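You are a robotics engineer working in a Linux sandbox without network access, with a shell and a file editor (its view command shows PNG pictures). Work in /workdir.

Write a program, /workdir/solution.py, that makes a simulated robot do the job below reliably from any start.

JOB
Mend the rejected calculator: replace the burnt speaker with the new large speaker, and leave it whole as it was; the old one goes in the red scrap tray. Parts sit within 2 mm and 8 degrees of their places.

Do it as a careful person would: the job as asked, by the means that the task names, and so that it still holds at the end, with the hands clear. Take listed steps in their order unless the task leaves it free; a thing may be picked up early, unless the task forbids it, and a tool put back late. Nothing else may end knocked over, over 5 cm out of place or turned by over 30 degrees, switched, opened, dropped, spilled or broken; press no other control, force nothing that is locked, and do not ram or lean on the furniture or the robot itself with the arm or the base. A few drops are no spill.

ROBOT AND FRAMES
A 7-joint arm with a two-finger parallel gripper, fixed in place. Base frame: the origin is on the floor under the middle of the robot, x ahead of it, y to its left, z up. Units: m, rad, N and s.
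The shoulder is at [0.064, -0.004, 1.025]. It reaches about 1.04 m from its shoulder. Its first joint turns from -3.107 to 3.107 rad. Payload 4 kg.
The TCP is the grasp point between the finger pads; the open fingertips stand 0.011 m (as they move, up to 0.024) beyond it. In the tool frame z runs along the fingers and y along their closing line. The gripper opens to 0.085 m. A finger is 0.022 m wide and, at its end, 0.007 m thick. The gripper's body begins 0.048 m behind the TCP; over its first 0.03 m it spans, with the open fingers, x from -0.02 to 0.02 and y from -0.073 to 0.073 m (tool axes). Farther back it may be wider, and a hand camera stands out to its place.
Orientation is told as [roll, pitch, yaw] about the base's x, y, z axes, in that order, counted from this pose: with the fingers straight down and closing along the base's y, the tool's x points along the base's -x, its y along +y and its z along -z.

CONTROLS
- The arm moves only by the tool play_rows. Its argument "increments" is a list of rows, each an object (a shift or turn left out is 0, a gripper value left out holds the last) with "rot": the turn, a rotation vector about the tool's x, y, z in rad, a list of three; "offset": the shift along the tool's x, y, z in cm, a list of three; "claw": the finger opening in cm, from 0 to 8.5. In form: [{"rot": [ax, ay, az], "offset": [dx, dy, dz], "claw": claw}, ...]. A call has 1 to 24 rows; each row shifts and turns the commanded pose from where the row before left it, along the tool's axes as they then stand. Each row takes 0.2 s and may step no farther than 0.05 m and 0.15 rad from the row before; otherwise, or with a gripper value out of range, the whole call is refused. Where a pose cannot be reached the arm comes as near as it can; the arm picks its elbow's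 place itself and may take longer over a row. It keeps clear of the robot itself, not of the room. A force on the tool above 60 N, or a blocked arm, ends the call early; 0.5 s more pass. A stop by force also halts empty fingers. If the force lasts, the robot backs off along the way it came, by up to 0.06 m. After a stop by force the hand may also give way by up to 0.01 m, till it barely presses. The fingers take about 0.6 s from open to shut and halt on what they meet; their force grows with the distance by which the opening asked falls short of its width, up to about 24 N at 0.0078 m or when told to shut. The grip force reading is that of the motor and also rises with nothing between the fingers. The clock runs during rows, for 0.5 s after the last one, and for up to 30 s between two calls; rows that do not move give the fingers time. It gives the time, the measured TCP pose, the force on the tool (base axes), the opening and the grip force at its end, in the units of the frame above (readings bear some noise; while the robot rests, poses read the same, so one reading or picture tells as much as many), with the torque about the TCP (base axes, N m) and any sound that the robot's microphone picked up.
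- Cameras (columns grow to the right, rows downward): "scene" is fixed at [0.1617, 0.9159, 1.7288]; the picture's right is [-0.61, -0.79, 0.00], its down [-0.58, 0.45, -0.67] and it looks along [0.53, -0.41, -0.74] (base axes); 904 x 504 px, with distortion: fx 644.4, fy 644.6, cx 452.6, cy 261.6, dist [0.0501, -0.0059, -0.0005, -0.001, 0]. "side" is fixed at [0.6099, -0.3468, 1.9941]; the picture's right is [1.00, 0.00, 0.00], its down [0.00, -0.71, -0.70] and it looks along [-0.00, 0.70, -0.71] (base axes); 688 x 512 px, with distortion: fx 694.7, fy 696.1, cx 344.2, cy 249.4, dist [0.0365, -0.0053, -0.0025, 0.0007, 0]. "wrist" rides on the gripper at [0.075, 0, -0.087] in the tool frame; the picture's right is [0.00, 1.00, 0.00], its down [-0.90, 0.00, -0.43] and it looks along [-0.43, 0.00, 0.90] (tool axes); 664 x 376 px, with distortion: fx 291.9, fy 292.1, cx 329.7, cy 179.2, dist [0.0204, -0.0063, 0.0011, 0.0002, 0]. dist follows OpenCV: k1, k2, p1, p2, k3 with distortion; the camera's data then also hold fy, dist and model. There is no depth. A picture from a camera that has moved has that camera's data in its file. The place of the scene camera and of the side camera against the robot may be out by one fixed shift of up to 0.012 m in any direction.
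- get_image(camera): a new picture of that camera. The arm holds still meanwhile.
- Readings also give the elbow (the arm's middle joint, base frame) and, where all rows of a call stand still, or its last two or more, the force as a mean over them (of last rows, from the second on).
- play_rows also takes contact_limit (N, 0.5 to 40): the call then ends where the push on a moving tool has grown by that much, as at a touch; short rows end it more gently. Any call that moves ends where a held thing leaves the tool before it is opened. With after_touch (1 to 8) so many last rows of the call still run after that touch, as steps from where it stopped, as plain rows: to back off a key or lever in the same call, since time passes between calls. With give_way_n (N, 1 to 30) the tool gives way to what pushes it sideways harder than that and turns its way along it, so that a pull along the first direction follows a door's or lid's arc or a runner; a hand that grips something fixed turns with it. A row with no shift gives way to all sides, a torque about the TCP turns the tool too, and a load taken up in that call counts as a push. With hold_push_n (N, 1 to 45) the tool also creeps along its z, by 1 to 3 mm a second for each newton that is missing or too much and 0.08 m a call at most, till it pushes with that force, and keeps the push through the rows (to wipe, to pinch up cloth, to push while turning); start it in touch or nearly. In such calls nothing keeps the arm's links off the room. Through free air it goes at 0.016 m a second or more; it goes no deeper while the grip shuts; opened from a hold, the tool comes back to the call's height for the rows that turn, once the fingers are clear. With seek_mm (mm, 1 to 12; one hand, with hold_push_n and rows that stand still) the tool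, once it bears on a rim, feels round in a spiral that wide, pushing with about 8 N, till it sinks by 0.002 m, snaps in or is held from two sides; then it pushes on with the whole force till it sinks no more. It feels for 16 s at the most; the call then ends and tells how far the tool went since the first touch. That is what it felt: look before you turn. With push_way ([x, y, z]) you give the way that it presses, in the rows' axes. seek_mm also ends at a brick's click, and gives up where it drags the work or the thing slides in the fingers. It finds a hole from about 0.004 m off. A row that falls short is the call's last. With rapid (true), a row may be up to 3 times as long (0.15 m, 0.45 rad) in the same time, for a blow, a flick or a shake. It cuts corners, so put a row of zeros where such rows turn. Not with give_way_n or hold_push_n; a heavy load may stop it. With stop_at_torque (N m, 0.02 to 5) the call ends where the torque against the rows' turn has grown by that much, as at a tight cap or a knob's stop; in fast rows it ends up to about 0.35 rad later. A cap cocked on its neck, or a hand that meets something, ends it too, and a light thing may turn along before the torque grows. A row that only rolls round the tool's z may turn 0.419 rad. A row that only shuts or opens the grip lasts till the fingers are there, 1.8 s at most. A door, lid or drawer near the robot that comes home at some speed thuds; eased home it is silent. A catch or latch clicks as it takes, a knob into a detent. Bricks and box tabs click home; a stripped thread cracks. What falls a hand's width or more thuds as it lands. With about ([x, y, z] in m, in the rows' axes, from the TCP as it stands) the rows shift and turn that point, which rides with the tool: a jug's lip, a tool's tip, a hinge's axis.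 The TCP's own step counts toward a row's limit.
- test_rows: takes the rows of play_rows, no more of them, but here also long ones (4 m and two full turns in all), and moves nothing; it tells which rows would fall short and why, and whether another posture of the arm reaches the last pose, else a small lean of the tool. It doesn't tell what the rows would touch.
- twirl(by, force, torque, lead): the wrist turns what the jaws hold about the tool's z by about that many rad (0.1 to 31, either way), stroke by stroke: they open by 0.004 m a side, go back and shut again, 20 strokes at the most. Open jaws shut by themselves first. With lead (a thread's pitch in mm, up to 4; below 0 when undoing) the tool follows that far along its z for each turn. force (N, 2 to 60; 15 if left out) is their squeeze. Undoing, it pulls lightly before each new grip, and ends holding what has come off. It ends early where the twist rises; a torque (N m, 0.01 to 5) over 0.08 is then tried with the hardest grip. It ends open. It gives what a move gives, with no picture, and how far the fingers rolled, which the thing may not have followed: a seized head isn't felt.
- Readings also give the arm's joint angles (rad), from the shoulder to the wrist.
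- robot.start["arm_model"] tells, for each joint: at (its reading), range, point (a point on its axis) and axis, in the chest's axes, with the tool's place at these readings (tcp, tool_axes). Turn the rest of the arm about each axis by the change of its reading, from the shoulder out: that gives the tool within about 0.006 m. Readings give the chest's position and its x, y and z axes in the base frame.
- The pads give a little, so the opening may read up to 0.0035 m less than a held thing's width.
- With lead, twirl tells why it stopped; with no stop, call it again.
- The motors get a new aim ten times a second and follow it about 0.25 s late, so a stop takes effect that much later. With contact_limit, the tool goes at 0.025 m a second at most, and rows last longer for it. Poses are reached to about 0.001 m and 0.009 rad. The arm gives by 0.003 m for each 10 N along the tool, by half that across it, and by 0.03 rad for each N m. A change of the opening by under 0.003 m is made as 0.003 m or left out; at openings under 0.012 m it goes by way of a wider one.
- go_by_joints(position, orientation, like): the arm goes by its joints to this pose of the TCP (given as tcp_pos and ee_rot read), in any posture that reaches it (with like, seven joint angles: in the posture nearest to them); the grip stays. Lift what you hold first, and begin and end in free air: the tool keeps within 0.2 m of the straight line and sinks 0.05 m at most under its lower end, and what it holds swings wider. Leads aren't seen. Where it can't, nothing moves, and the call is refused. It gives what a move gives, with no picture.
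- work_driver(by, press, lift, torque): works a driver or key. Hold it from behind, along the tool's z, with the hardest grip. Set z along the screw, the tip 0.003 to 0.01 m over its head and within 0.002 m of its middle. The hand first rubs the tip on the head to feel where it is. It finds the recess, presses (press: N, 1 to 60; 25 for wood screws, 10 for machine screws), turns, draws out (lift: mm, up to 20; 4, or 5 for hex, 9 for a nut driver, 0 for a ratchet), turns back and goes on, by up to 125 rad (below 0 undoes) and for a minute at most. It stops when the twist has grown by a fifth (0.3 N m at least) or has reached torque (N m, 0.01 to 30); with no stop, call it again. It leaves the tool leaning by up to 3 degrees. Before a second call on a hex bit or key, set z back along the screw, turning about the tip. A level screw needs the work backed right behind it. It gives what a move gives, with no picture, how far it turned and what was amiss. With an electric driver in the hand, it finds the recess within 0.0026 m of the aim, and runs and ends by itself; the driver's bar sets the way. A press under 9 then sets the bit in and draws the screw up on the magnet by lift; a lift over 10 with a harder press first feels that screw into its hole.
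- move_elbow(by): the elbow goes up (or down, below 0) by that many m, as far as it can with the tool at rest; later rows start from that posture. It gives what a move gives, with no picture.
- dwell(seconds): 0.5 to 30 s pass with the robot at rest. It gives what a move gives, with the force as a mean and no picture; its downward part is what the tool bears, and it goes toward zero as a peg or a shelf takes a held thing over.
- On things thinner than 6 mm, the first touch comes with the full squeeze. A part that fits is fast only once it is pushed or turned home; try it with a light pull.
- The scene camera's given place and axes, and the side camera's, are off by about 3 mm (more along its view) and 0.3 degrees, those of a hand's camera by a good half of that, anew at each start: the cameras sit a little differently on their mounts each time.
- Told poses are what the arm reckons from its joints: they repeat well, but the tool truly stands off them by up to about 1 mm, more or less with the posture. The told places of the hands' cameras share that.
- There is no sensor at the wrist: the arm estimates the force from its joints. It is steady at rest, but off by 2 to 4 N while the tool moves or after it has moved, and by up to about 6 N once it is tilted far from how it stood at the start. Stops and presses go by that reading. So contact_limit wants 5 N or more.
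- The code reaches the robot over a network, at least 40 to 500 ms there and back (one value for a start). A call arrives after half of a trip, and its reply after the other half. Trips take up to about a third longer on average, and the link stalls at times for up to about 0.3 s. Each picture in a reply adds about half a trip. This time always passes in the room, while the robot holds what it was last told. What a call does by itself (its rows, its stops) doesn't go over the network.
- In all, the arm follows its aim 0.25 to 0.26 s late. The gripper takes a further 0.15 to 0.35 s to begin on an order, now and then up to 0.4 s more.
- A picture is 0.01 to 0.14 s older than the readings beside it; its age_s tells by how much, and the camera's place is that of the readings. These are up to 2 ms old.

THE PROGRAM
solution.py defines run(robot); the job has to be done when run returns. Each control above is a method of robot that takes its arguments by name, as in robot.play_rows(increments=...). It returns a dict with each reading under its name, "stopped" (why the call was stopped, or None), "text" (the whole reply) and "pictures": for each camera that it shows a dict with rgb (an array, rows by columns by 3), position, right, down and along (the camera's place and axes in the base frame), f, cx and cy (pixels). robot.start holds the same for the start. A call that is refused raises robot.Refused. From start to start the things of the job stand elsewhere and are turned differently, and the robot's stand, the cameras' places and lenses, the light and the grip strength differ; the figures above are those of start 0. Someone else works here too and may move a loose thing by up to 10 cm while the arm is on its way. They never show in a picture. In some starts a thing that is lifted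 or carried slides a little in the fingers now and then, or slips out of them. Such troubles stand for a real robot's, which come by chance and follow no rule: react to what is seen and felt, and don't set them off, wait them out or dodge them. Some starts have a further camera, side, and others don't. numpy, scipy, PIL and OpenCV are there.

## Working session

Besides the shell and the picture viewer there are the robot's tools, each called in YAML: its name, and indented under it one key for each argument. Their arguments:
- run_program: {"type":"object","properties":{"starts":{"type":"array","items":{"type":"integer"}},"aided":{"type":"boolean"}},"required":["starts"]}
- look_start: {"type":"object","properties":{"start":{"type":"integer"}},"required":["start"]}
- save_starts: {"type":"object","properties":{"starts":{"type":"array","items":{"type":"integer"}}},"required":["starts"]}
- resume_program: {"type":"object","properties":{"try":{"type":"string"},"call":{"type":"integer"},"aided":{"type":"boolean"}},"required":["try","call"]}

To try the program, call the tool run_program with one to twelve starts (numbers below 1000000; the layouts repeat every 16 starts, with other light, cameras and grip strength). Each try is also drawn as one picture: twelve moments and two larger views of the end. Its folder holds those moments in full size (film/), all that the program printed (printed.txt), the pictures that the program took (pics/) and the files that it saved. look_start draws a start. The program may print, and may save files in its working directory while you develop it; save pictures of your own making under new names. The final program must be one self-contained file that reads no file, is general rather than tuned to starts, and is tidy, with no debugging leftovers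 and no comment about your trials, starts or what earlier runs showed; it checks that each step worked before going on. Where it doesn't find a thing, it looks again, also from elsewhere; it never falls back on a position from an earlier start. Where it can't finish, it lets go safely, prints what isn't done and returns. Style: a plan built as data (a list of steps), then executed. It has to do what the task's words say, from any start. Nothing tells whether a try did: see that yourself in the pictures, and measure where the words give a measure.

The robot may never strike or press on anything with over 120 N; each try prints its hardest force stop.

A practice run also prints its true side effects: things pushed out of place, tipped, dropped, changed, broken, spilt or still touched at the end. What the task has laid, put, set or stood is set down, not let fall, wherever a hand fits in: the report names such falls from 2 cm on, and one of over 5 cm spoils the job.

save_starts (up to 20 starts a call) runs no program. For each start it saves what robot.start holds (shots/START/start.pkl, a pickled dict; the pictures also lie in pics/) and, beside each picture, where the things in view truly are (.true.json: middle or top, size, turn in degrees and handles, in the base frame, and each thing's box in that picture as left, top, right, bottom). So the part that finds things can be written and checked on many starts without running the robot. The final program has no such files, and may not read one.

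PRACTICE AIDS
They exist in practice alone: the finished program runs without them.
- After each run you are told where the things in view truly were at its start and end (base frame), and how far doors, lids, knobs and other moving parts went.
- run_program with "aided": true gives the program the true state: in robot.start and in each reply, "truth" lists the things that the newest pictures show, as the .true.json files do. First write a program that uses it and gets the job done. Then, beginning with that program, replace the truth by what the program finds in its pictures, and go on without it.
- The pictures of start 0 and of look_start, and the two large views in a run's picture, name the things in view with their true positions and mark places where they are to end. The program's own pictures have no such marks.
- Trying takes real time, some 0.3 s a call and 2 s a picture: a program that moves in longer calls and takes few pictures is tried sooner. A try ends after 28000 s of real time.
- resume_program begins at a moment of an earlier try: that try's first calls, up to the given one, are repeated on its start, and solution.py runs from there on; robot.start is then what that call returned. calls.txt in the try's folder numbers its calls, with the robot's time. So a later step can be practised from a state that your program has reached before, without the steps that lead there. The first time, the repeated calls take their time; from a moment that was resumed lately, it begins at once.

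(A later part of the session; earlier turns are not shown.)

run_program:
  starts: [113,118]
  aided: true

```text
start 113: the program ran to its end; ended at 72 s after 59 calls; force stops 0; side effects: none; picture: runs/021_start113/film.png
truly, at the start (base frame, m): large speaker middle [0.623, 0.212, 0.767], turned -28.0 degrees; service hatch middle [0.534, 0.379, 0.804], turned -45.0 degrees; red scrap tray top [0.718, 0.144, 0.764], turned -72.0 degrees
truly, at the end (base frame, m): large speaker middle [0.623, 0.212, 0.767], turned -28.0 degrees; service hatch middle [0.534, 0.379, 0.804], turned -45.0 degrees; red scrap tray top [0.718, 0.144, 0.764], turned -72.0 degrees; rejected calculator middle [0.534, 0.379, 0.783], turned -45.0 degrees; marker pen middle [0.714, 0.502, 0.769], turned -39.0 degrees; hand brush middle [0.771, 0.347, 0.799], turned -42.0 degrees; cross screwdriver middle [0.763, 0.552, 0.775], turned -49.0 degrees; scrap tray middle [0.718, 0.144, 0.772], turned -72.0 degrees; pliers middle [0.816, 0.602, 0.768], turned -37.0 degrees; top drawer unit drawer middle [0.617, 0.49, 0.503], slid to 0.0 (shut 0.0, open 0.455); desk fan speed dial middle [0.544, 0.767, 0.807], turned to 0.0 degrees (shut 0.0, open 120.0); desk fan middle [0.613, 0.779, 0.959], turned -80.0 degrees; desk fan vanes middle [0.572, 0.772, 1.025], turned to 0.0 degrees (shut 0.0, open 180.0); masking tape middle [0.961, 0.425, 0.772], turned -45.0 degrees
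truly, parts that move: desk fan vanes turns from 0 (shut) to 180 (open) degrees: 0 at the start, 0 to 0 on the way, 0 at the end; desk fan speed dial turns from 0 (shut) to 120 (open) degrees: 0 at the start, 0 to 0 on the way, 0 at the end; top drawer unit drawer slides from 0 (shut) to 455 (open) mm: 0 at the start, 0 to 0 on the way, 0 at the end
zero -0.3,-0.2,-0.7 | -0.3,-0.2,-0.6 | -0.3,-0.2,-0.6
+y.3 -0.3,-0.5,-0.6 | -0.1,-0.2,-0.4 | -0.1,-0.5,-0.1 | +0.4,+0.2,-0.3 | +0.4,-0.2,-0.3 | +0.4,-0.5,-0.2
-y.3 +0.4,-0.2,-0.3 | +0.4,+0.1,-0.3 | +0.0,-0.4,-0.6 | +0.0,-0.1,-0.3 | +0.1,+0.1,-0.4 | +0.1,+0.4,-0.4
+x.3 -0.2,+0.4,-0.4 | +0.3,+0.2,-0.6 | -0.2,+0.2,-0.4 | -0.5,+0.2,-0.5 | +0.4,-0.3,-0.3 | -0.0,-0.1,-0.1
-x.3 +0.3,-0.1,-0.2 | +0.6,-0.1,-0.2 | -0.0,+0.1,-0.2 | +0.3,+0.0,-0.4 | +0.6,+0.0,-0.3 | -0.3,+0.7,-0.3
down2 +0.1,+0.6,-0.9 | -0.1,+0.6,-0.3 | -0.1,+0.3,-0.7 | +0.1,+0.0,-0.3 | -0.1,+0.2,-0.3 | +0.2,-0.1,-0.0
up2 +0.1,+0.2,+0.2 | +0.1,+0.0,-0.6 | +0.0,-0.0,-0.2
down4 +0.2,+0.2,-0.3 | +0.2,+0.2,-0.5 | +0.2,+0.0,-0.4
dn+y -0.1,-0.3,-0.6 | +0.2,+0.0,-0.7 | +0.1,-0.5,+0.1
dn-y +0.1,+0.3,-0.7 | -0.2,-0.3,-0.5 | -0.3,+0.3,-0.0
dn+x +0.4,-0.3,-0.6 | -0.3,-0.0,-0.9
dn-x +0.3,-0.1,-0.6 | -0.2,+0.4,-0.5
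The calculator has its new speaker and is whole again; the burnt one is in the scrap tray.
calls 59 pics 4 t 72 cpu 2

start 118: the program ran to its end; ended at 63 s after 59 calls; force stops 0; side effects: none; picture: runs/021_start118/film.png
truly, at the start (base frame, m): large speaker middle [0.52, 0.276, 0.767], turned -174.0 degrees; service hatch middle [0.463, 0.449, 0.804], turned -45.0 degrees; red scrap tray top [0.63, 0.329, 0.764], turned -173.0 degrees; scrap tray middle [0.63, 0.329, 0.772], turned -173.0 degrees
truly, at the end (base frame, m): large speaker middle [0.52, 0.276, 0.767], turned -174.0 degrees; service hatch middle [0.463, 0.449, 0.804], turned -45.0 degrees; red scrap tray top [0.63, 0.329, 0.764], turned -173.0 degrees; rejected calculator middle [0.463, 0.449, 0.783], turned -45.0 degrees; scrap tray middle [0.63, 0.329, 0.772], turned -173.0 degrees; marker pen middle [0.643, 0.573, 0.769], turned -39.0 degrees; hand brush middle [0.7, 0.417, 0.799], turned -42.0 degrees; cross screwdriver middle [0.693, 0.623, 0.775], turned -49.0 degrees; pliers middle [0.745, 0.672, 0.768], turned -37.0 degrees; desk fan speed dial middle [0.473, 0.837, 0.807], turned to 0.0 degrees (shut 0.0, open 120.0); desk fan middle [0.542, 0.85, 0.959], turned -80.0 degrees; desk fan vanes middle [0.501, 0.842, 1.025], turned to 0.0 degrees (shut 0.0, open 180.0); masking tape middle [0.891, 0.495, 0.772], turned -45.0 degrees
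truly, parts that move: desk fan vanes turns from 0 (shut) to 180 (open) degrees: 0 at the start, 0 to 0 on the way, 0 at the end; desk fan speed dial turns from 0 (shut) to 120 (open) degrees: 0 at the start, 0 to 0 on the way, 0 at the end
zero -0.2,+0.4,-0.4 | -0.2,+0.4,-0.3 | -0.2,+0.4,-0.3
+y.3 -0.2,+0.1,-0.3 | -0.2,-0.2,-0.3 | -0.2,-0.5,-0.3 | +0.8,+0.3,-0.3 | +0.7,-0.1,-0.3 | +0.6,-0.3,-0.2
-y.3 +0.7,-0.1,-0.3 | +0.7,+0.2,-0.3 | +0.7,+0.5,-0.2 | +0.3,+0.1,-0.1 | +0.3,+0.3,-0.4 | +0.5,-0.5,-0.8
+x.3 +0.2,-0.3,-0.7 | -0.1,-0.3,-0.8 | -0.4,-0.3,-0.7 | +0.4,-0.1,-0.5 | -0.0,-0.2,-0.7 | -0.3,-0.2,-0.6
-x.3 -0.0,-0.2,-0.6 | +0.3,-0.2,-0.6 | +0.6,-0.2,-0.6 | -0.5,-0.4,-0.7 | +0.0,-0.3,-0.5 | +0.3,-0.3,-0.6
down2 +0.5,-0.5,-0.8 | +0.4,-0.5,-0.8 | +0.4,-0.4,-0.1 | +0.3,-0.4,-0.6 | +0.4,-0.4,-0.6 | +0.5,-0.5,-0.5
up2 +0.7,-0.4,-0.1 | +0.4,-0.4,-0.3 | +0.2,-0.3,-0.1
down4 +0.3,-0.3,-1.0 | +0.3,-0.3,-0.4 | +0.3,+0.1,-0.3
dn+y +0.3,-0.1,-0.8 | +0.2,-0.5,+0.1 | -0.0,-0.1,-0.6
dn-y +0.2,-0.8,-0.9 | +0.3,-0.6,-0.8 | +0.1,+0.1,-1.1
dn+x -0.2,+0.1,-0.4 | +0.5,-0.6,-0.8
dn-x -0.6,-0.3,-0.9 | -0.2,-0.1,-1.2
The calculator has its new speaker and is whole again; the burnt one is in the scrap tray.
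calls 59 pics 4 t 63 cpu 2
```

```bash
cd /workdir; cat dev/p1_geometry.py dev/p2_models.py dev/p3_vision.py
```

```text
"""Replace the burnt speaker of the rejected calculator with the new large one.

Things are found by fitting edge models of them to the pictures. Poses are 4x4 matrices in
the base frame unless a name says otherwise; lengths are in metres, angles in radians.
"""
import re
from contextlib import suppress
from dataclasses import dataclass
from typing import Callable

import cv2
import numpy as np
from numpy.linalg import inv, norm
from scipy.spatial.transform import Rotation

MM = 0.001
DEG = np.pi / 180
UP = np.array([0.0, 0.0, 1.0])


class Unfinished(Exception):
    """The job cannot go on."""


class Retry(Exception):
    """A step has not worked, but may if it is begun again."""


class Dropped(Retry):
    """A part has slipped out of the fingers at the given pose."""

    def __init__(self, part, pose):
        super().__init__(f"the {part.name} slipped out of the fingers")
        self.part, self.pose = part, pose


# ---------------------------------------------------------------- poses

def motion(shift=(0, 0, 0), turn=(0, 0, 0)):
    pose = np.eye(4)
    pose[:3, :3] = Rotation.from_rotvec(np.array(turn, float)).as_matrix()
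    pose[:3, 3] = shift
    return pose


def upright(position, yaw):
    return motion(position, (0, 0, yaw))


def twisted(pose, twist):
    """The pose shifted and turned along its own axes."""
    return pose @ motion(twist[:3], twist[3:6])


def raised(pose, by):
    return motion(by * UP) @ pose


def at_height(pose, z):
    return raised(pose, z - pose[2, 3])


def carry(pose, points):
    return points @ pose[:3, :3].T + pose[:3, 3]


def yaw_of(pose):
    return np.arctan2(pose[1, 0] - pose[0, 1], pose[0, 0] + pose[1, 1])


def turn_of(pose):
    return Rotation.from_matrix(pose[:3, :3]).as_rotvec()


def spun(pose, angle):
    return pose @ upright((0, 0, 0), angle)


def lean_of(pose):
    """The turn about a level axis that is left once the yaw is taken out."""
    return turn_of(spun(pose, -yaw_of(pose)))


def spun_towards(pose, yaw, period):
    """Of the poses that lie whole periods apart, the one nearest to the yaw."""
    return spun(pose, period * round(wrapped(yaw - yaw_of(pose)) / period))


def tipped(pose, turn):
    """The pose turned where it stands, about the base's axes."""
    return motion(pose[:3, 3], turn) @ motion(turn=turn_of(pose))


def flat_distance(a, b):
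    return np.hypot(*(a[:2, 3] - b[:2, 3]))


def distance(a, b):
    return norm(a[:3, 3] - b[:3, 3])


def wrapped(angle, period=2 * np.pi):
    return (angle + period / 2) % period - period / 2


# ---------------------------------------------------------------- what the things look like

# Colour channels in which the inside of an outline is brighter than its outside.
LIGHT = np.array([1, 1, 1]) / 3
DARK = -LIGHT
GREEN = np.array([-0.2, 1.0, -0.8])
RED = np.array([1.0, -1, 0])
BROWN = np.array([1.0, -0.3, -0.7])
SILVER = np.array([0.6, -0.2, 0.4])

# Ranges of (red - green) / (red + green).
GREENISH, GREYISH, BROWNISH, REDDISH, ANY_TINT = (-1, -0.03), (-0.1, 0.1), (0.12, 0.4), (0.3, 1), (-1, 1)

# Plates that stand in for the gripper's outline (tool frame): x, z from, z to, and y from and
# to, counted outwards from a finger's pad.
GRIPPER_SHAPE = np.array([
    (12, -18, 25, -1, 9), (0, -18, 25, -1, 9), (-12, -18, 25, -1, 9),
    (6, -22, 10, 0, 16), (0, -22, 10, 0, 16),
    (12, -80, -15, -2, 22), (10, -80, -27, -2, 44), (10, -80, -36, -2, 90),
    (20, -200, -56, -80, 80)]) * MM


def box(length, width, z, channel, centre=(0, 0), step=2.5, facing=UP):
    """Edge samples round a level rectangle (mm): rows of point, inward, channel and facing.

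    A sample can be seen from the side that its facing points to."""
    rows = []
    for inward, depth, side in (((1, 0), length, width), ((-1, 0), length, width),
                                ((0, 1), width, length), ((0, -1), width, length)):
        inward = np.array(inward)
        count = max(1, round(side / step))
        for along in ((np.arange(count) + 0.5) / count - 0.5) * side:
            point = centre - depth / 2 * inward + along * inward[::-1]
            rows.append([*point, z, *inward, 0, *channel, *facing])
    return np.array(rows)


def ring(diameter, z, channel, centre=(0, 0), step=2.0):
    angles = np.linspace(0, 2 * np.pi, round(np.pi * diameter / step), endpoint=False)
    return np.array([[*(centre + diameter / 2 * out), z, *-out, 0, *channel, *UP]
                     for out in np.stack([np.cos(angles), np.sin(angles)], 1)])


def disc(diameter, low, high, channel):
    """A thick disc shows its upper edge on the far side, and a lower one on the near side."""
    far, near = ring(diameter, high, channel), ring(diameter, low, channel)
    far[:, 9:], near[:, 9:] = far[:, 3:6], -near[:, 3:6]
    return [far, near]


def turned(outline, angle):
    rows = outline.reshape(-1, 4, 3).copy()
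    rows[:, (0, 1, 3)] = carry(upright((0, 0, 0), angle), rows[:, (0, 1, 3)])
    return rows.reshape(-1, 12)


def speaker_windows(channel):
    """The eight windows in a speaker's flange; the magnet hides those behind it."""
    window = box(4.5, 4.5, 4, channel, (13.3, 0), step=4, facing=(10, 0, 4.5))
    return [turned(window, k * np.pi / 4) for k in range(8)]


def burnt_cross():
    arm = box(6, 2.4, 14.3, 1.7 * RED, (4.6, 0), step=2)
    arm = arm[arm[:, 3] <= 0]
    return [turned(arm, (k + 0.5) * np.pi / 2) for k in range(4)]


def case_outline():
    """Along the fixture's walls the rim only counts where it hides the gap between the two."""
    rows = box(150.2, 125.2, 0, DARK, step=3)
    walled = np.abs(rows[:, :2]).min(axis=1) < 49
    rows[walled, 9:] = rows[walled, 3:6] - 0.1 * UP
    return rows


def tray_outline():
    """The rim without its rounded corners."""
    rows = box(111, 91, 25, RED, step=4)
    return rows[(np.abs(rows[:, :2]) < (46, 36)).any(axis=1)]


class Model:
    """The edges of a thing that looks the same again after a turn by `period`.

    `tint` is the range of its redness just inside the first outline."""

    def __init__(self, period, tint, *outlines):
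        points, self.inward, self.channels, self.facing = np.split(np.concatenate(outlines), 4, axis=1)
        self.points = points * MM
        self.tangents = np.cross(UP, self.inward)
        self.period, self.tint = period, tint
        self.surface = (self.points + 2 * MM * self.inward)[:len(outlines[0])]
        self.radius = np.hypot(*self.points[:, :2].T).max()

    def faces(self, eye):
        return np.sum((eye - self.points) * self.facing, axis=1) > 0

    def layers(self):
        """The samples grouped by height and channel."""
        keys = np.column_stack([np.round(self.points[:, 2] / (2 * MM)), self.channels])
        return [np.all(keys == key, axis=1) for key in np.unique(keys, axis=0)]


@dataclass(eq=False)
class Thing:
    """Something on the bench; its pose is that of the middle of its foot."""
    name: str
    size: tuple
    model: Model

    @property
    def room(self):
        return np.array(self.size[:2])


@dataclass(eq=False)
class Part(Thing):
    depth: float        # of its seat below the top of the case
    entry: float        # height over the seat at which it meets its pins or rim
    latches: bool
    grip_width: float
    grip_height: float  # of the fingertips over its foot
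    fine_model: Model = None

    @property
    def opening(self):
        return self.grip_width + 0.011

    @property
    def room(self):
        """Its outline together with the open fingers."""
        return np.maximum(self.size[:2], (0, self.opening + 0.018))

    @property
    def is_round(self):
        return self.size[0] == self.size[1]


# The case's pose is that of the middle of its top, with the reject label towards -y.
CASE_EDGES = [case_outline(), box(80, 17, 0.6, LIGHT, (0, -50), step=2)]
CASE = Model(2 * np.pi, ANY_TINT, *CASE_EDGES)
SHUT_CASE = Model(2 * np.pi, ANY_TINT, *CASE_EDGES, box(108.8, 70.8, -0.1, LIGHT, step=3))
CASE_HEIGHT = 0.040      # over the bench, in its fixture
FIXTURE_SIZE = (0.210, 0.165)
TRAY_FLOOR = 0.004

RETAINER_HOLES = [ring(5, 10.7, DARK, (x, 0), step=1) for x in (-28.5, 28.5)]

TRAY = Thing("scrap tray", (0.110, 0.090, 0.025), Model(np.pi, REDDISH, tray_outline()))
HATCH = Part(
    "hatch", (0.109, 0.071, 0.016),
    Model(np.pi, GREYISH, box(108.8, 70.8, 3.9, LIGHT), box(49, 11, 16, LIGHT, step=6)),
    depth=0.004, entry=0.004, latches=True, grip_width=0.012, grip_height=0.0048)
BOARD = Part(
    "voice board", (0.098, 0.036, 0.010),
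    Model(np.pi, GREENISH, box(97.9, 35.6, 2.2, GREEN), box(31.8, 15.6, 10, SILVER, step=4),
          *(box(3.1, 3.9, 2.6, BROWN, (x, y), step=4) for x in range(-30, 31, 6) for y in (-14.1, 14.1)),
          *(box(10.6, 8.4, 3, -GREEN, (x, 0), step=4) for x in (-27, 27)),
          *(ring(5.3, 2.5, -GREEN, (x, 0)) for x in (-43.1, 43.1))),
    depth=0.014, entry=0.008, latches=True, grip_width=0.016, grip_height=0.0038)
RETAINER = Part(
    "retainer", (0.068, 0.028, 0.010),
    Model(np.pi, GREYISH, box(68.1, 27.8, 10.3, LIGHT, step=2), ring(20.2, 10.5, DARK), *RETAINER_HOLES),
    depth=0.026, entry=0.010, latches=True, grip_width=0.028, grip_height=0.0018,
    fine_model=Model(np.pi, ANY_TINT, *RETAINER_HOLES))
BURNT_SPEAKER = Part(
    "burnt speaker", (0.036, 0.036, 0.014),
    Model(np.pi / 2, BROWNISH, ring(17.8, 14, BROWN, step=1.5), *burnt_cross(), *speaker_windows(DARK)),
    depth=0.030, entry=0.005, latches=False, grip_width=0.018, grip_height=0.0048)
NEW_SPEAKER = Part(
    "new speaker", (0.036, 0.036, 0.014),
    Model(np.pi / 4, GREENISH, *disc(35.8, 3, 3.8, GREEN), ring(17.6, 14, SILVER), *speaker_windows(-GREEN)),
    depth=0.030, entry=0.005, latches=False, grip_width=0.018, grip_height=0.0048)


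# ---------------------------------------------------------------- pictures

GAMMA = 2.2             # edges are located in linear light, where blur does not shift them
FAINT_EDGE = 3.0        # grey levels per pixel

# How far a thing is likely to be from a guess, along and about its own axes.
LEVEL = (0.005, 0.005, 1e-5, 1e-4, 1e-4, 0.2)
ANY_HEIGHT = (0.02, 0.02, 0.03, 1e-4, 1e-4, 0.1)
ASKEW = (0.005, 0.005, 0.01, 0.2, 0.2, 0.2)
IN_FIXTURE = (0.002, 0.002, 0.002, 1e-4, 1e-4, 0.02)
AS_GRIPPED = (0.002, 0.001, 1e-5, 0.002, 1e-4, 0.02)
SLID = (0.004, 0.001, 0.004, 0.002, 0.1, 0.02)


@dataclass
class Sighting:
    pose: np.ndarray
    match: float        # share of the visible edges that lie where the model has them
    seen: float         # share of the model's edges that are in view

    @property
    def score(self):
        return self.match * min(1.0, self.seen / 0.5)

    @property
    def plausible(self):
        return self.score > 0.5

    @property
    def sure(self):
        return self.score > 0.68


class View:
    """One picture with its camera's pose; for the hand camera also the tool's, and its opening."""

    def __init__(self, picture, camera, tool=None, opening=0.0):
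        self.rgb = cv2.GaussianBlur((picture["rgb"] / np.float32(255)) ** GAMMA, (0, 0), 0.7)
        self.focal = np.array([picture["f"], picture.get("fy", picture["f"])])
        self.centre = np.array([picture["cx"], picture["cy"]])
        self.distortion = picture.get("dist", (0, 0, 0, 0, 0))
        self.camera, self.tool, self.opening = camera, tool, opening

    def pixels(self, local):
        """Pixels of points given in the camera's axes."""
        k1, k2, p1, p2, k3 = self.distortion
        depth = np.maximum(local[..., 2], 1e-4)
        x, y = (np.clip(local[..., i] / depth, -1.6, 1.6) for i in (0, 1))
        r2 = x * x + y * y
        gain = 1 + r2 * (k1 + r2 * (k2 + r2 * k3))
        bent = np.stack([x * gain + 2 * p1 * x * y + p2 * (r2 + 2 * x * x),
                         y * gain + 2 * p2 * x * y + p1 * (r2 + 2 * y * y)], -1)
        return bent * self.focal + self.centre

    def shows(self, local, pixels):
        """Which points lie within the picture and not behind the gripper."""
        size = np.array(self.rgb.shape[1::-1])
        shown = (local[..., 2] > 0.02) & np.all((pixels > 3) & (pixels < size - 4), axis=-1)
        if self.tool is not None:
            to_tool = inv(self.tool) @ self.camera
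            shown &= ~behind_gripper(to_tool[:3, 3], carry(to_tool, local), self.opening)
        return shown

    def colours(self, pixels):
        flat = pixels.reshape(len(pixels), -1, 2).astype(np.float32)
        found = cv2.remap(self.rgb, flat, None, cv2.INTER_LINEAR, borderMode=cv2.BORDER_REPLICATE)
        return found.reshape(pixels.shape[:-1] + (3,))

    def sample(self, points):
        """The colours at points of the base frame, and which of them are in view."""
        local = carry(inv(self.camera), points)
        pixels = self.pixels(local)
        return 255 * self.colours(pixels) ** (1 / GAMMA), self.shows(local, pixels)

    def edges(self, model, placing, reach):
        """Search across each model edge, `reach` pixels to either side, for the picture's edge.

        Returns which samples are in view, and for each the edge's pixel, normal and strength."""
        local = carry(placing, model.points)
        pixels = self.pixels(local)
        tangent = self.pixels(carry(placing, model.points + 0.2 * MM * model.tangents)) - pixels
        inward = self.pixels(carry(placing, model.points + 0.2 * MM * model.inward)) - pixels
        tangent /= norm(tangent, axis=1, keepdims=True) + 1e-9
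        normal = tangent[:, ::-1] * (1, -1)
        normal *= np.sign(np.sum(normal * inward, axis=1, keepdims=True))
        shown = self.shows(local, pixels) & model.faces(inv(placing)[:3, 3])

        steps = np.arange(-reach - 1, reach + 1.01, 0.5)
        grid = (pixels[:, None, None] + steps[None, :, None, None] * normal[:, None, None]
                + np.array([-1.0, 0, 1])[None, None, :, None] * tangent[:, None, None])
        colours = self.colours(grid).mean(axis=2)
        to_grey_levels = 255 / GAMMA * (colours.mean(axis=(1, 2)) + 0.004) ** (1 / GAMMA - 1)
        profile = np.einsum("nsc,nc,n->ns", colours, model.channels, to_grey_levels)
        slope, steps = profile[:, 2:] - profile[:, :-2], steps[1:-1]
        left, mid, right = slope[:, :-2], slope[:, 1:-1], slope[:, 2:]
        peaks = np.where((mid >= left) & (mid > right), np.maximum(mid, 0), 0)
        best = np.argmax(peaks * np.exp(-0.5 * (steps[1:-1] / reach) ** 2), axis=1)
        left, mid, right, peak = (a[np.arange(len(best)), best] for a in (left, mid, right, peaks))
        offset = steps[1:-1][best] + 0.25 * (right - left) / np.maximum(2 * mid - left - right, 1e-6)
        strength = shown * peak ** 2 / (peak ** 2 + FAINT_EDGE ** 2)
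        return shown, pixels + np.where(peak > 0, offset, 0)[:, None] * normal, normal, strength


def camera_pose(picture):
    pose = motion(picture["position"])
    axes = np.array([picture["right"], picture["down"], picture["along"]]).T
    pose[:3, :3] = Rotation.from_matrix(axes).as_matrix()
    return pose


def behind_gripper(eye, points, opening):
    """Which points (tool frame) the fingers, their links or the palm hide from the eye."""
    hidden = np.zeros(points.shape[:-1], bool)
    for x, near, far, inner, outer in GRIPPER_SHAPE:
        with np.errstate(divide="ignore", invalid="ignore"):
            share = (x - eye[0]) / (points[..., 0] - eye[0])
            y = np.abs(eye[1] + share * (points[..., 1] - eye[1])) - opening / 2
            z = eye[2] + share * (points[..., 2] - eye[2])
        hidden |= (share > 0) & (share < 1.02) & (z > near) & (z < far) & (y > inner) & (y < outer)
    return hidden


def adjust(model, views, placing, spread, reaches):
    """Find the parameters for which placing(parameters, view) lays the model on its edges.

    `spread` tells how far each parameter is likely to be from zero."""
    spread = np.array(spread, float)
    values = np.zeros(len(spread))
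    for reach in reaches:
        found = [view.edges(model, placing(values, view), reach) for view in views]
        strength = np.concatenate([edges[3] for edges in found])

        def gaps(trial):
            return np.concatenate([
                np.sum((view.pixels(carry(placing(trial, view), model.points)) - pixels) * normal, axis=1)
                for view, (_, pixels, normal, _) in zip(views, found)])

        gap = gaps(values)
        slopes = np.stack([(gaps(values + step) - gap) / 1e-5 for step in 1e-5 * np.eye(len(values))], 1)
        step = np.zeros(len(values))
        for width in (reach, reach / 2, reach / 3, reach / 3):
            weight = strength / (1 + ((gap + slopes @ step) / width) ** 2) ** 2
            step = -np.linalg.solve(slopes.T * weight @ slopes + np.diag(spread ** -2),
                                    slopes.T * weight @ gap + values * spread ** -2)
        values += step
    shown = np.concatenate([edges[0] for edges in found])
    match = np.sum(strength * (np.abs(gaps(values)) < 1.0)) / max(shown.sum(), 1)
    return values, match, shown.mean()


def has_tint(model, view, pose):
    colours, shown = view.sample(carry(pose, model.surface))
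    red, green, _ = colours[shown].T
    return shown.any() and model.tint[0] <= np.median((red - green) / (red + green + 1)) <= model.tint[1]


def fit(model, view, guess, spread, reaches=(8, 6, 4, 3, 2, 2)):
    """Refine a guessed pose against a view."""
    to_camera = inv(view.camera)
    twist, match, seen = adjust(model, [view], lambda trial, _: to_camera @ twisted(guess, trial), spread, reaches)
    pose = twisted(guess, twist)
    return Sighting(pose, match * has_tint(model, view, pose), seen)


def best_of(sightings, margin=0.0):
    """The best sighting; the first one unless another beats it by the margin."""
    best = max(sightings, key=lambda sighting: sighting.score)
    return best if best.score > sightings[0].score + margin else sightings[0]


def settle(model, view, guess, supports):
    """Fit a thing as resting level at one of the heights, unless it clearly lies otherwise."""
    def resting(pose):
        z = min(supports, key=lambda support: abs(support - pose[2, 3]))
        eye, ray = view.camera[:3, 3], pose[:3, 3] - view.camera[:3, 3]
        return fit(model, view, upright(eye + ray * (z - eye[2]) / ray[2], yaw_of(pose)), LEVEL, (5, 4, 3, 2, 2))

    askew = fit(model, view, guess, ASKEW)
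    return best_of([best_of([resting(guess), resting(askew.pose)]), askew], margin=0.1)


def edge_field(view, points, channel):
    """The direction of the picture's edges on a grid of points, faint edges counting less."""
    colours, shown = view.sample(points)
    grey = cv2.GaussianBlur((colours @ channel).astype(np.float32), (0, 0), 0.8)
    field = np.dstack([cv2.Sobel(grey, -1, 1, 0), cv2.Sobel(grey, -1, 0, 1)]) / 8
    field /= norm(field, axis=2, keepdims=True) + FAINT_EDGE
    return field * cv2.erode(shown.astype(np.uint8), np.ones((3, 3)))[..., None]


def candidates(model, view, centre, span, z, count=3):
    """The likeliest upright poses at height z within `span` of the centre, with their scores."""
    cell = max(model.radius / 22, 1.2 * MM)
    rim = int(model.radius / cell) + 2
    ticks = cell * np.arange(-int(span / cell) - rim, int(span / cell) + rim + 1)
    grid = np.dstack([*np.meshgrid(ticks + centre[0], ticks + centre[1]), np.zeros((len(ticks),) * 2)])
    yaws = np.linspace(0, model.period, int(model.period * model.radius / (2 * cell)) + 1, endpoint=False)
    scores = np.zeros((len(yaws),) + (len(ticks) - 2 * rim,) * 2, np.float32)
    for layer in model.layers():
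        points, inward = model.points[layer], model.inward[layer]
        field = edge_field(view, grid + (z + points[:, 2].mean()) * UP, model.channels[layer][0])
        for score, yaw in zip(scores, yaws):
            turn = upright((0, 0, 0), yaw)
            columns, rows, _ = np.round(carry(turn, points) / cell).astype(int).T + rim
            template = np.zeros((2 * rim + 1, 2 * rim + 1, 2), np.float32)
            np.add.at(template, (rows, columns), carry(turn, inward)[:, :2] / len(model.points))
            score += cv2.matchTemplate(field, template, cv2.TM_CCORR)
    best, found = scores.max(axis=0), []
    for _ in range(count):
        row, column = np.unravel_index(best.argmax(), best.shape)
        yaw = yaws[scores[:, row, column].argmax()]
        found.append((best[row, column], upright(grid[row + rim, column + rim] + z * UP, yaw)))
        cv2.circle(best, (int(column), int(row)), rim // 2, -1, cv2.FILLED)
    return found


def find(model, view, centre, span, supports):
    """The best sighting of a thing within `span` of the centre."""
    found = [candidate for z in supports for candidate in candidates(model, view, centre, span, z)]
    found.sort(key=lambda candidate: -candidate[0])
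    return best_of([settle(model, view, pose, supports) for _, pose in found[:5]])


def find_shut_case(view, centre, span, z):
    return best_of([fit(SHUT_CASE, view, pose, ANY_HEIGHT) for _, pose in candidates(SHUT_CASE, view, centre, span, z)])


def fit_in_fingers(part, view, guess):
    """Fit a held part as it was gripped, unless it has clearly slid along the pads or pitched."""
    slides = [(x, 0, z, 0, 0, 0) for x in (0, -0.004, 0.004) for z in (0, -0.005)]
    slides += [(0, 0, -0.002, 0, pitch, 0) for pitch in (-0.2, 0.2)]
    slid = best_of([fit(part.model, view, twisted(guess, slide), SLID) for slide in slides], margin=0.03)
    sighting = best_of([fit(part.model, view, guess, AS_GRIPPED), slid], margin=0.08)
    if part.fine_model is not None:
        fine = fit(part.fine_model, view, sighting.pose, SLID if sighting is slid else AS_GRIPPED, (3, 3, 2, 2))
        if fine.plausible:
            sighting.pose = fine.pose
    return sighting
```

```bash
cd /workdir; cat dev/p4_bench.py dev/p5_arm.py
```

```text
# ---------------------------------------------------------------- the bench

class Bench:
    """A map of what is not bare mat round the calculator."""

    CELL = 0.004

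    def __init__(self, case, views, places):
        self.frame = raised(case, -CASE_HEIGHT)
        ticks = self.CELL * np.arange(-110, 111)
        self.points = carry(self.frame, np.dstack([*np.meshgrid(ticks, ticks), np.zeros((len(ticks),) * 2)]))
        self.fixture = self.area(self.frame, FIXTURE_SIZE)
        known = self.area(self.frame, np.add(FIXTURE_SIZE, 0.03))
        surround = self.area(self.frame, np.add(FIXTURE_SIZE, 0.08)) & ~known
        for thing, pose in places.items():
            known |= self.area(pose, thing.room + 0.016 + thing.size[2])
        bare = self.like_the_mat(views, surround) | known
        self.clutter = cv2.medianBlur((~bare).astype(np.uint8), 3) > 0

    def like_the_mat(self, views, surround):
        """The cells that some view shows in the hue of the mat round the fixture."""
        tints = []
        for view in views:
            colours, shown = view.sample(self.points)
            red, green, blue = np.moveaxis(colours, 2, 0)
            tints.append(shown * ((red - green) + 1j * ((red + green) / 2 - blue)) / (colours.mean(axis=2) + 10))
        tints = np.array(tints)
        samples = tints[(tints != 0) & surround]
        likeness = tints / (np.median(samples.real) + 1j * np.median(samples.imag))
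        return np.any((np.abs(np.angle(likeness)) < 20 * DEG) & (np.abs(likeness) > 0.3), axis=0)

    def area(self, pose, size):
        """The cells under a rectangle round the pose."""
        local = carry(inv(upright(pose[:3, 3], yaw_of(pose))), self.points)
        return np.all(np.abs(local[..., :2]) < np.divide(size, 2), axis=2)

    def hand_area(self, hand):
        """The cells under the gripper's body and the camera."""
        return self.area(hand, (0.05, 0.15)) | self.area(hand @ motion((-0.07, 0, 0)), (0.09, 0.09))

    def taken(self, places):
        return np.any([self.clutter, self.fixture, *(self.area(pose, thing.room) for thing, pose in places.items())],
                      axis=0)

    def block(self, pose, size):
        self.clutter |= self.area(pose, size)

    def crowding(self, hand, opening, places):
        """How much stands in the way of the fingers and, less so, of the hand above them."""
        def share(layer, area):
            return layer[area].mean() if area.any() else 1.0

        return (5 * share(self.taken(places), self.area(hand, (0.028, opening + 0.028)))
                + share(self.clutter, self.hand_area(hand)))

    def free_spot(self, part, places, shoulder, reach):
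        """A place for the part: near the calculator and the robot, away from the tray, with room for the hand."""
        def overlap(layer, area):
            return cv2.filter2D(layer.astype(np.float32), -1, (area / area.sum()).astype(np.float32))

        def away_from(point):
            return norm((self.points - point)[..., :2], axis=2)

        taken = self.taken(places)
        remoteness = away_from(self.frame[:3, 3]) + away_from(shoulder) - 0.6 * away_from(places[TRAY][:3, 3])
        options = []
        for turn, surcharge in ((-np.pi / 2, 0), (0, 0.05)):
            pose = spun(self.frame, turn)
            cost = (remoteness + surcharge + 0.7 * overlap(taken, self.area(pose, part.room + 0.05))
                    + overlap(self.clutter, self.hand_area(pose)))
            cost[(away_from(shoulder) > reach) | (overlap(taken, self.area(pose, part.room + 0.014)) > 1e-4)] = np.inf
            options.append((cost.min(), upright(self.points.reshape(-1, 3)[cost.argmin()], yaw_of(pose))))
        cost, spot = min(options, key=lambda option: option[0])
        if np.isinf(cost):
            raise Unfinished(f"there is no free place for the {part.name}")
        return spot


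# ---------------------------------------------------------------- the arm

# The hand's frame lies between the fingertips, with z up when they point down and the camera
# towards -x. The same matrix leads from the tool's frame to it and back.
TIP = 0.0237
HAND = motion((0, 0, TIP), (0, np.pi, 0))

SHOULDER = np.array([0.06, 0.0, 0.0])   # from the chest
ARM_LENGTH = 0.728                      # from the shoulder to the wrist, nearly stretched
HAND_LENGTH = 0.333                     # from the wrist to the fingertips
UPRIGHT_REACH = 0.712
WRIST_LIMIT = 2.75
WIDE_OPEN = 0.085
DRIFT = 0.003
TOUCH = 0.0025                          # the lag that counts as a touch
ROW_TURN = 0.14
ROWS_PER_CALL = 24


class Arm:
    """Moves the hand, and keeps track of what it holds and of what has been heard."""

    def __init__(self, robot):
        self.robot = robot
        self.reading = robot.start
        self.shoulder = robot.start["chest position"] + np.array(robot.start["chest axes"]).T @ SHOULDER
        self.aim = self.pose
        self.told_mount = inv(self.pose @ HAND) @ camera_pose(robot.start["pictures"]["wrist"])
        self.mount = self.told_mount
        self.part = None
        self.held = None        # the part's pose in the hand's frame
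        self.click = None       # the last sound of a latch: "pop" or "snap"

    @property
    def pose(self):
        turn = Rotation.from_euler("xyz", self.reading["ee_rot"]).as_rotvec()
        return motion(self.reading["tcp_pos"], turn) @ motion(-TIP * UP)

    @property
    def lag(self):
        """How far the hand is held back above its aim; it pushes with about 1.4 N a millimetre."""
        return self.pose[2, 3] - self.aim[2, 3]

    def view(self, name, picture):
        if name != "wrist":
            return View(picture, camera_pose(picture))
        tool = camera_pose(picture) @ inv(self.told_mount)
        return View(picture, tool @ self.mount, tool, self.reading["opening"])

    def look(self, name="wrist"):
        return self.view(name, self.robot.get_image(camera=name)["pictures"][name])

    def bearing(self, pose):
        x, y, _ = pose[:3, 3] - self.shoulder
        return np.arctan2(y, x)

    def wrist_angle(self, hand):
        """About where the last joint stands with the hand in this pose."""
        return wrapped(np.pi + yaw_of(hand) - self.bearing(hand))

    def within_reach(self, hand):
        """The pose, with the fingers leaning outwards if the arm is too short for it as it is."""
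        bearing = self.bearing(hand)
        for lean in np.arange(0, 45) * DEG:
            leaning = tipped(hand, lean * np.array([np.sin(bearing), -np.cos(bearing), 0]))
            if norm(carry(leaning, HAND_LENGTH * UP) - self.shoulder) < ARM_LENGTH:
                return leaning
        raise Unfinished("a place is out of the arm's reach")

    def jump(self, target):
        """Go by the joints, into the elbow-up posture that all other moves count on."""
        target = self.within_reach(target)
        reading = self.robot.go_by_joints(
            position=carry(target, TIP * UP).tolist(),
            orientation=Rotation.from_matrix(target[:3, :3]).as_euler("xyz").tolist(),
            like=[self.bearing(target), 0.7, 0, 0.9, 0, 1.4, self.wrist_angle(target)])
        self.note(reading, target)

    def move(self, target, step=0.04, pause=0):
        """Go in a straight line, turning the way that the last joint allows.

        Rows are relative, so the aim is a reckoning; a pause in free air takes out its drift."""
        start, target = self.aim, self.within_reach(target)
        shift, lean = target[:3, 3] - start[:3, 3], lean_of(target) - lean_of(start)
        spin = self.wrist_angle(target) - self.wrist_angle(start) + wrapped(self.bearing(target) - self.bearing(start))
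        count = max(1, int(np.ceil(max(norm(shift) / step, (abs(spin) + norm(lean)) / ROW_TURN) - 1e-6)))
        way = [tipped(upright(start[:3, 3] + share * shift, yaw_of(start) + share * spin), lean_of(start) + share * lean)
               for share in np.linspace(0, 1, count + 1)] + [target] * pause
        steps = [inv(before @ HAND) @ after @ HAND for before, after in zip(way, way[1:])]
        rows = [{"rot": turn_of(row).tolist(), "offset": (100 * row[:3, 3]).tolist()} for row in steps]
        for first in range(0, len(rows), ROWS_PER_CALL):
            batch = rows[first:first + ROWS_PER_CALL]
            self.note(self.robot.play_rows(increments=batch), way[first + len(batch)])
        if pause and distance(self.pose, self.aim) < DRIFT:
            self.aim = motion((self.pose - self.aim)[:3, 3] / 2) @ self.aim

    def note(self, reading, aim):
        """Take in a call's reply, and complain if the call has not gone as asked."""
        self.reading, self.aim = reading, aim
        for click in re.findall("pop|snap", str(reading.get("heard", ""))):
            self.click = click
        halt = reading["stopped"] or next((key for key in reading if key.startswith("out of reach")), None)
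        if halt:
            self.aim = self.pose
        if self.part is not None and reading["opening"] < self.part.grip_width - 0.005:
            part, self.part = self.part, None
            raise Dropped(part, self.pose @ self.held)
        if halt:
            raise Retry(halt)

    def sink(self, z, lag=TOUCH):
        """Go down until the hand bears on something near height z; tells how much higher that is."""
        while self.lag < lag and self.aim[2, 3] > z - lag - 0.010:
            self.move(raised(self.aim, -0.004), step=0.002)
        return self.pose[2, 3] - z

    def relax(self):
        """Take the push off whatever the hand bears on."""
        self.move(at_height(self.aim, self.pose[2, 3] - 0.0005), step=0.01)

    def set_fingers(self, opening):
        self.part = None
        if abs(self.reading["opening"] - opening) > 0.002:
            self.note(self.robot.play_rows(increments=[{"claw": 100 * opening}]), self.aim)

    def shut_on(self, part, pose):
        self.set_fingers(0.0)
        if not -0.0035 < self.reading["opening"] - part.grip_width < 0.002:
            raise Retry(f"the fingers did not close on the {part.name}")
        held = inv(self.pose) @ pose
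        self.part, self.held = part, motion(held[:3, 3] * (1, 0, 1), lean_of(held) * (0, 1, 0))
```

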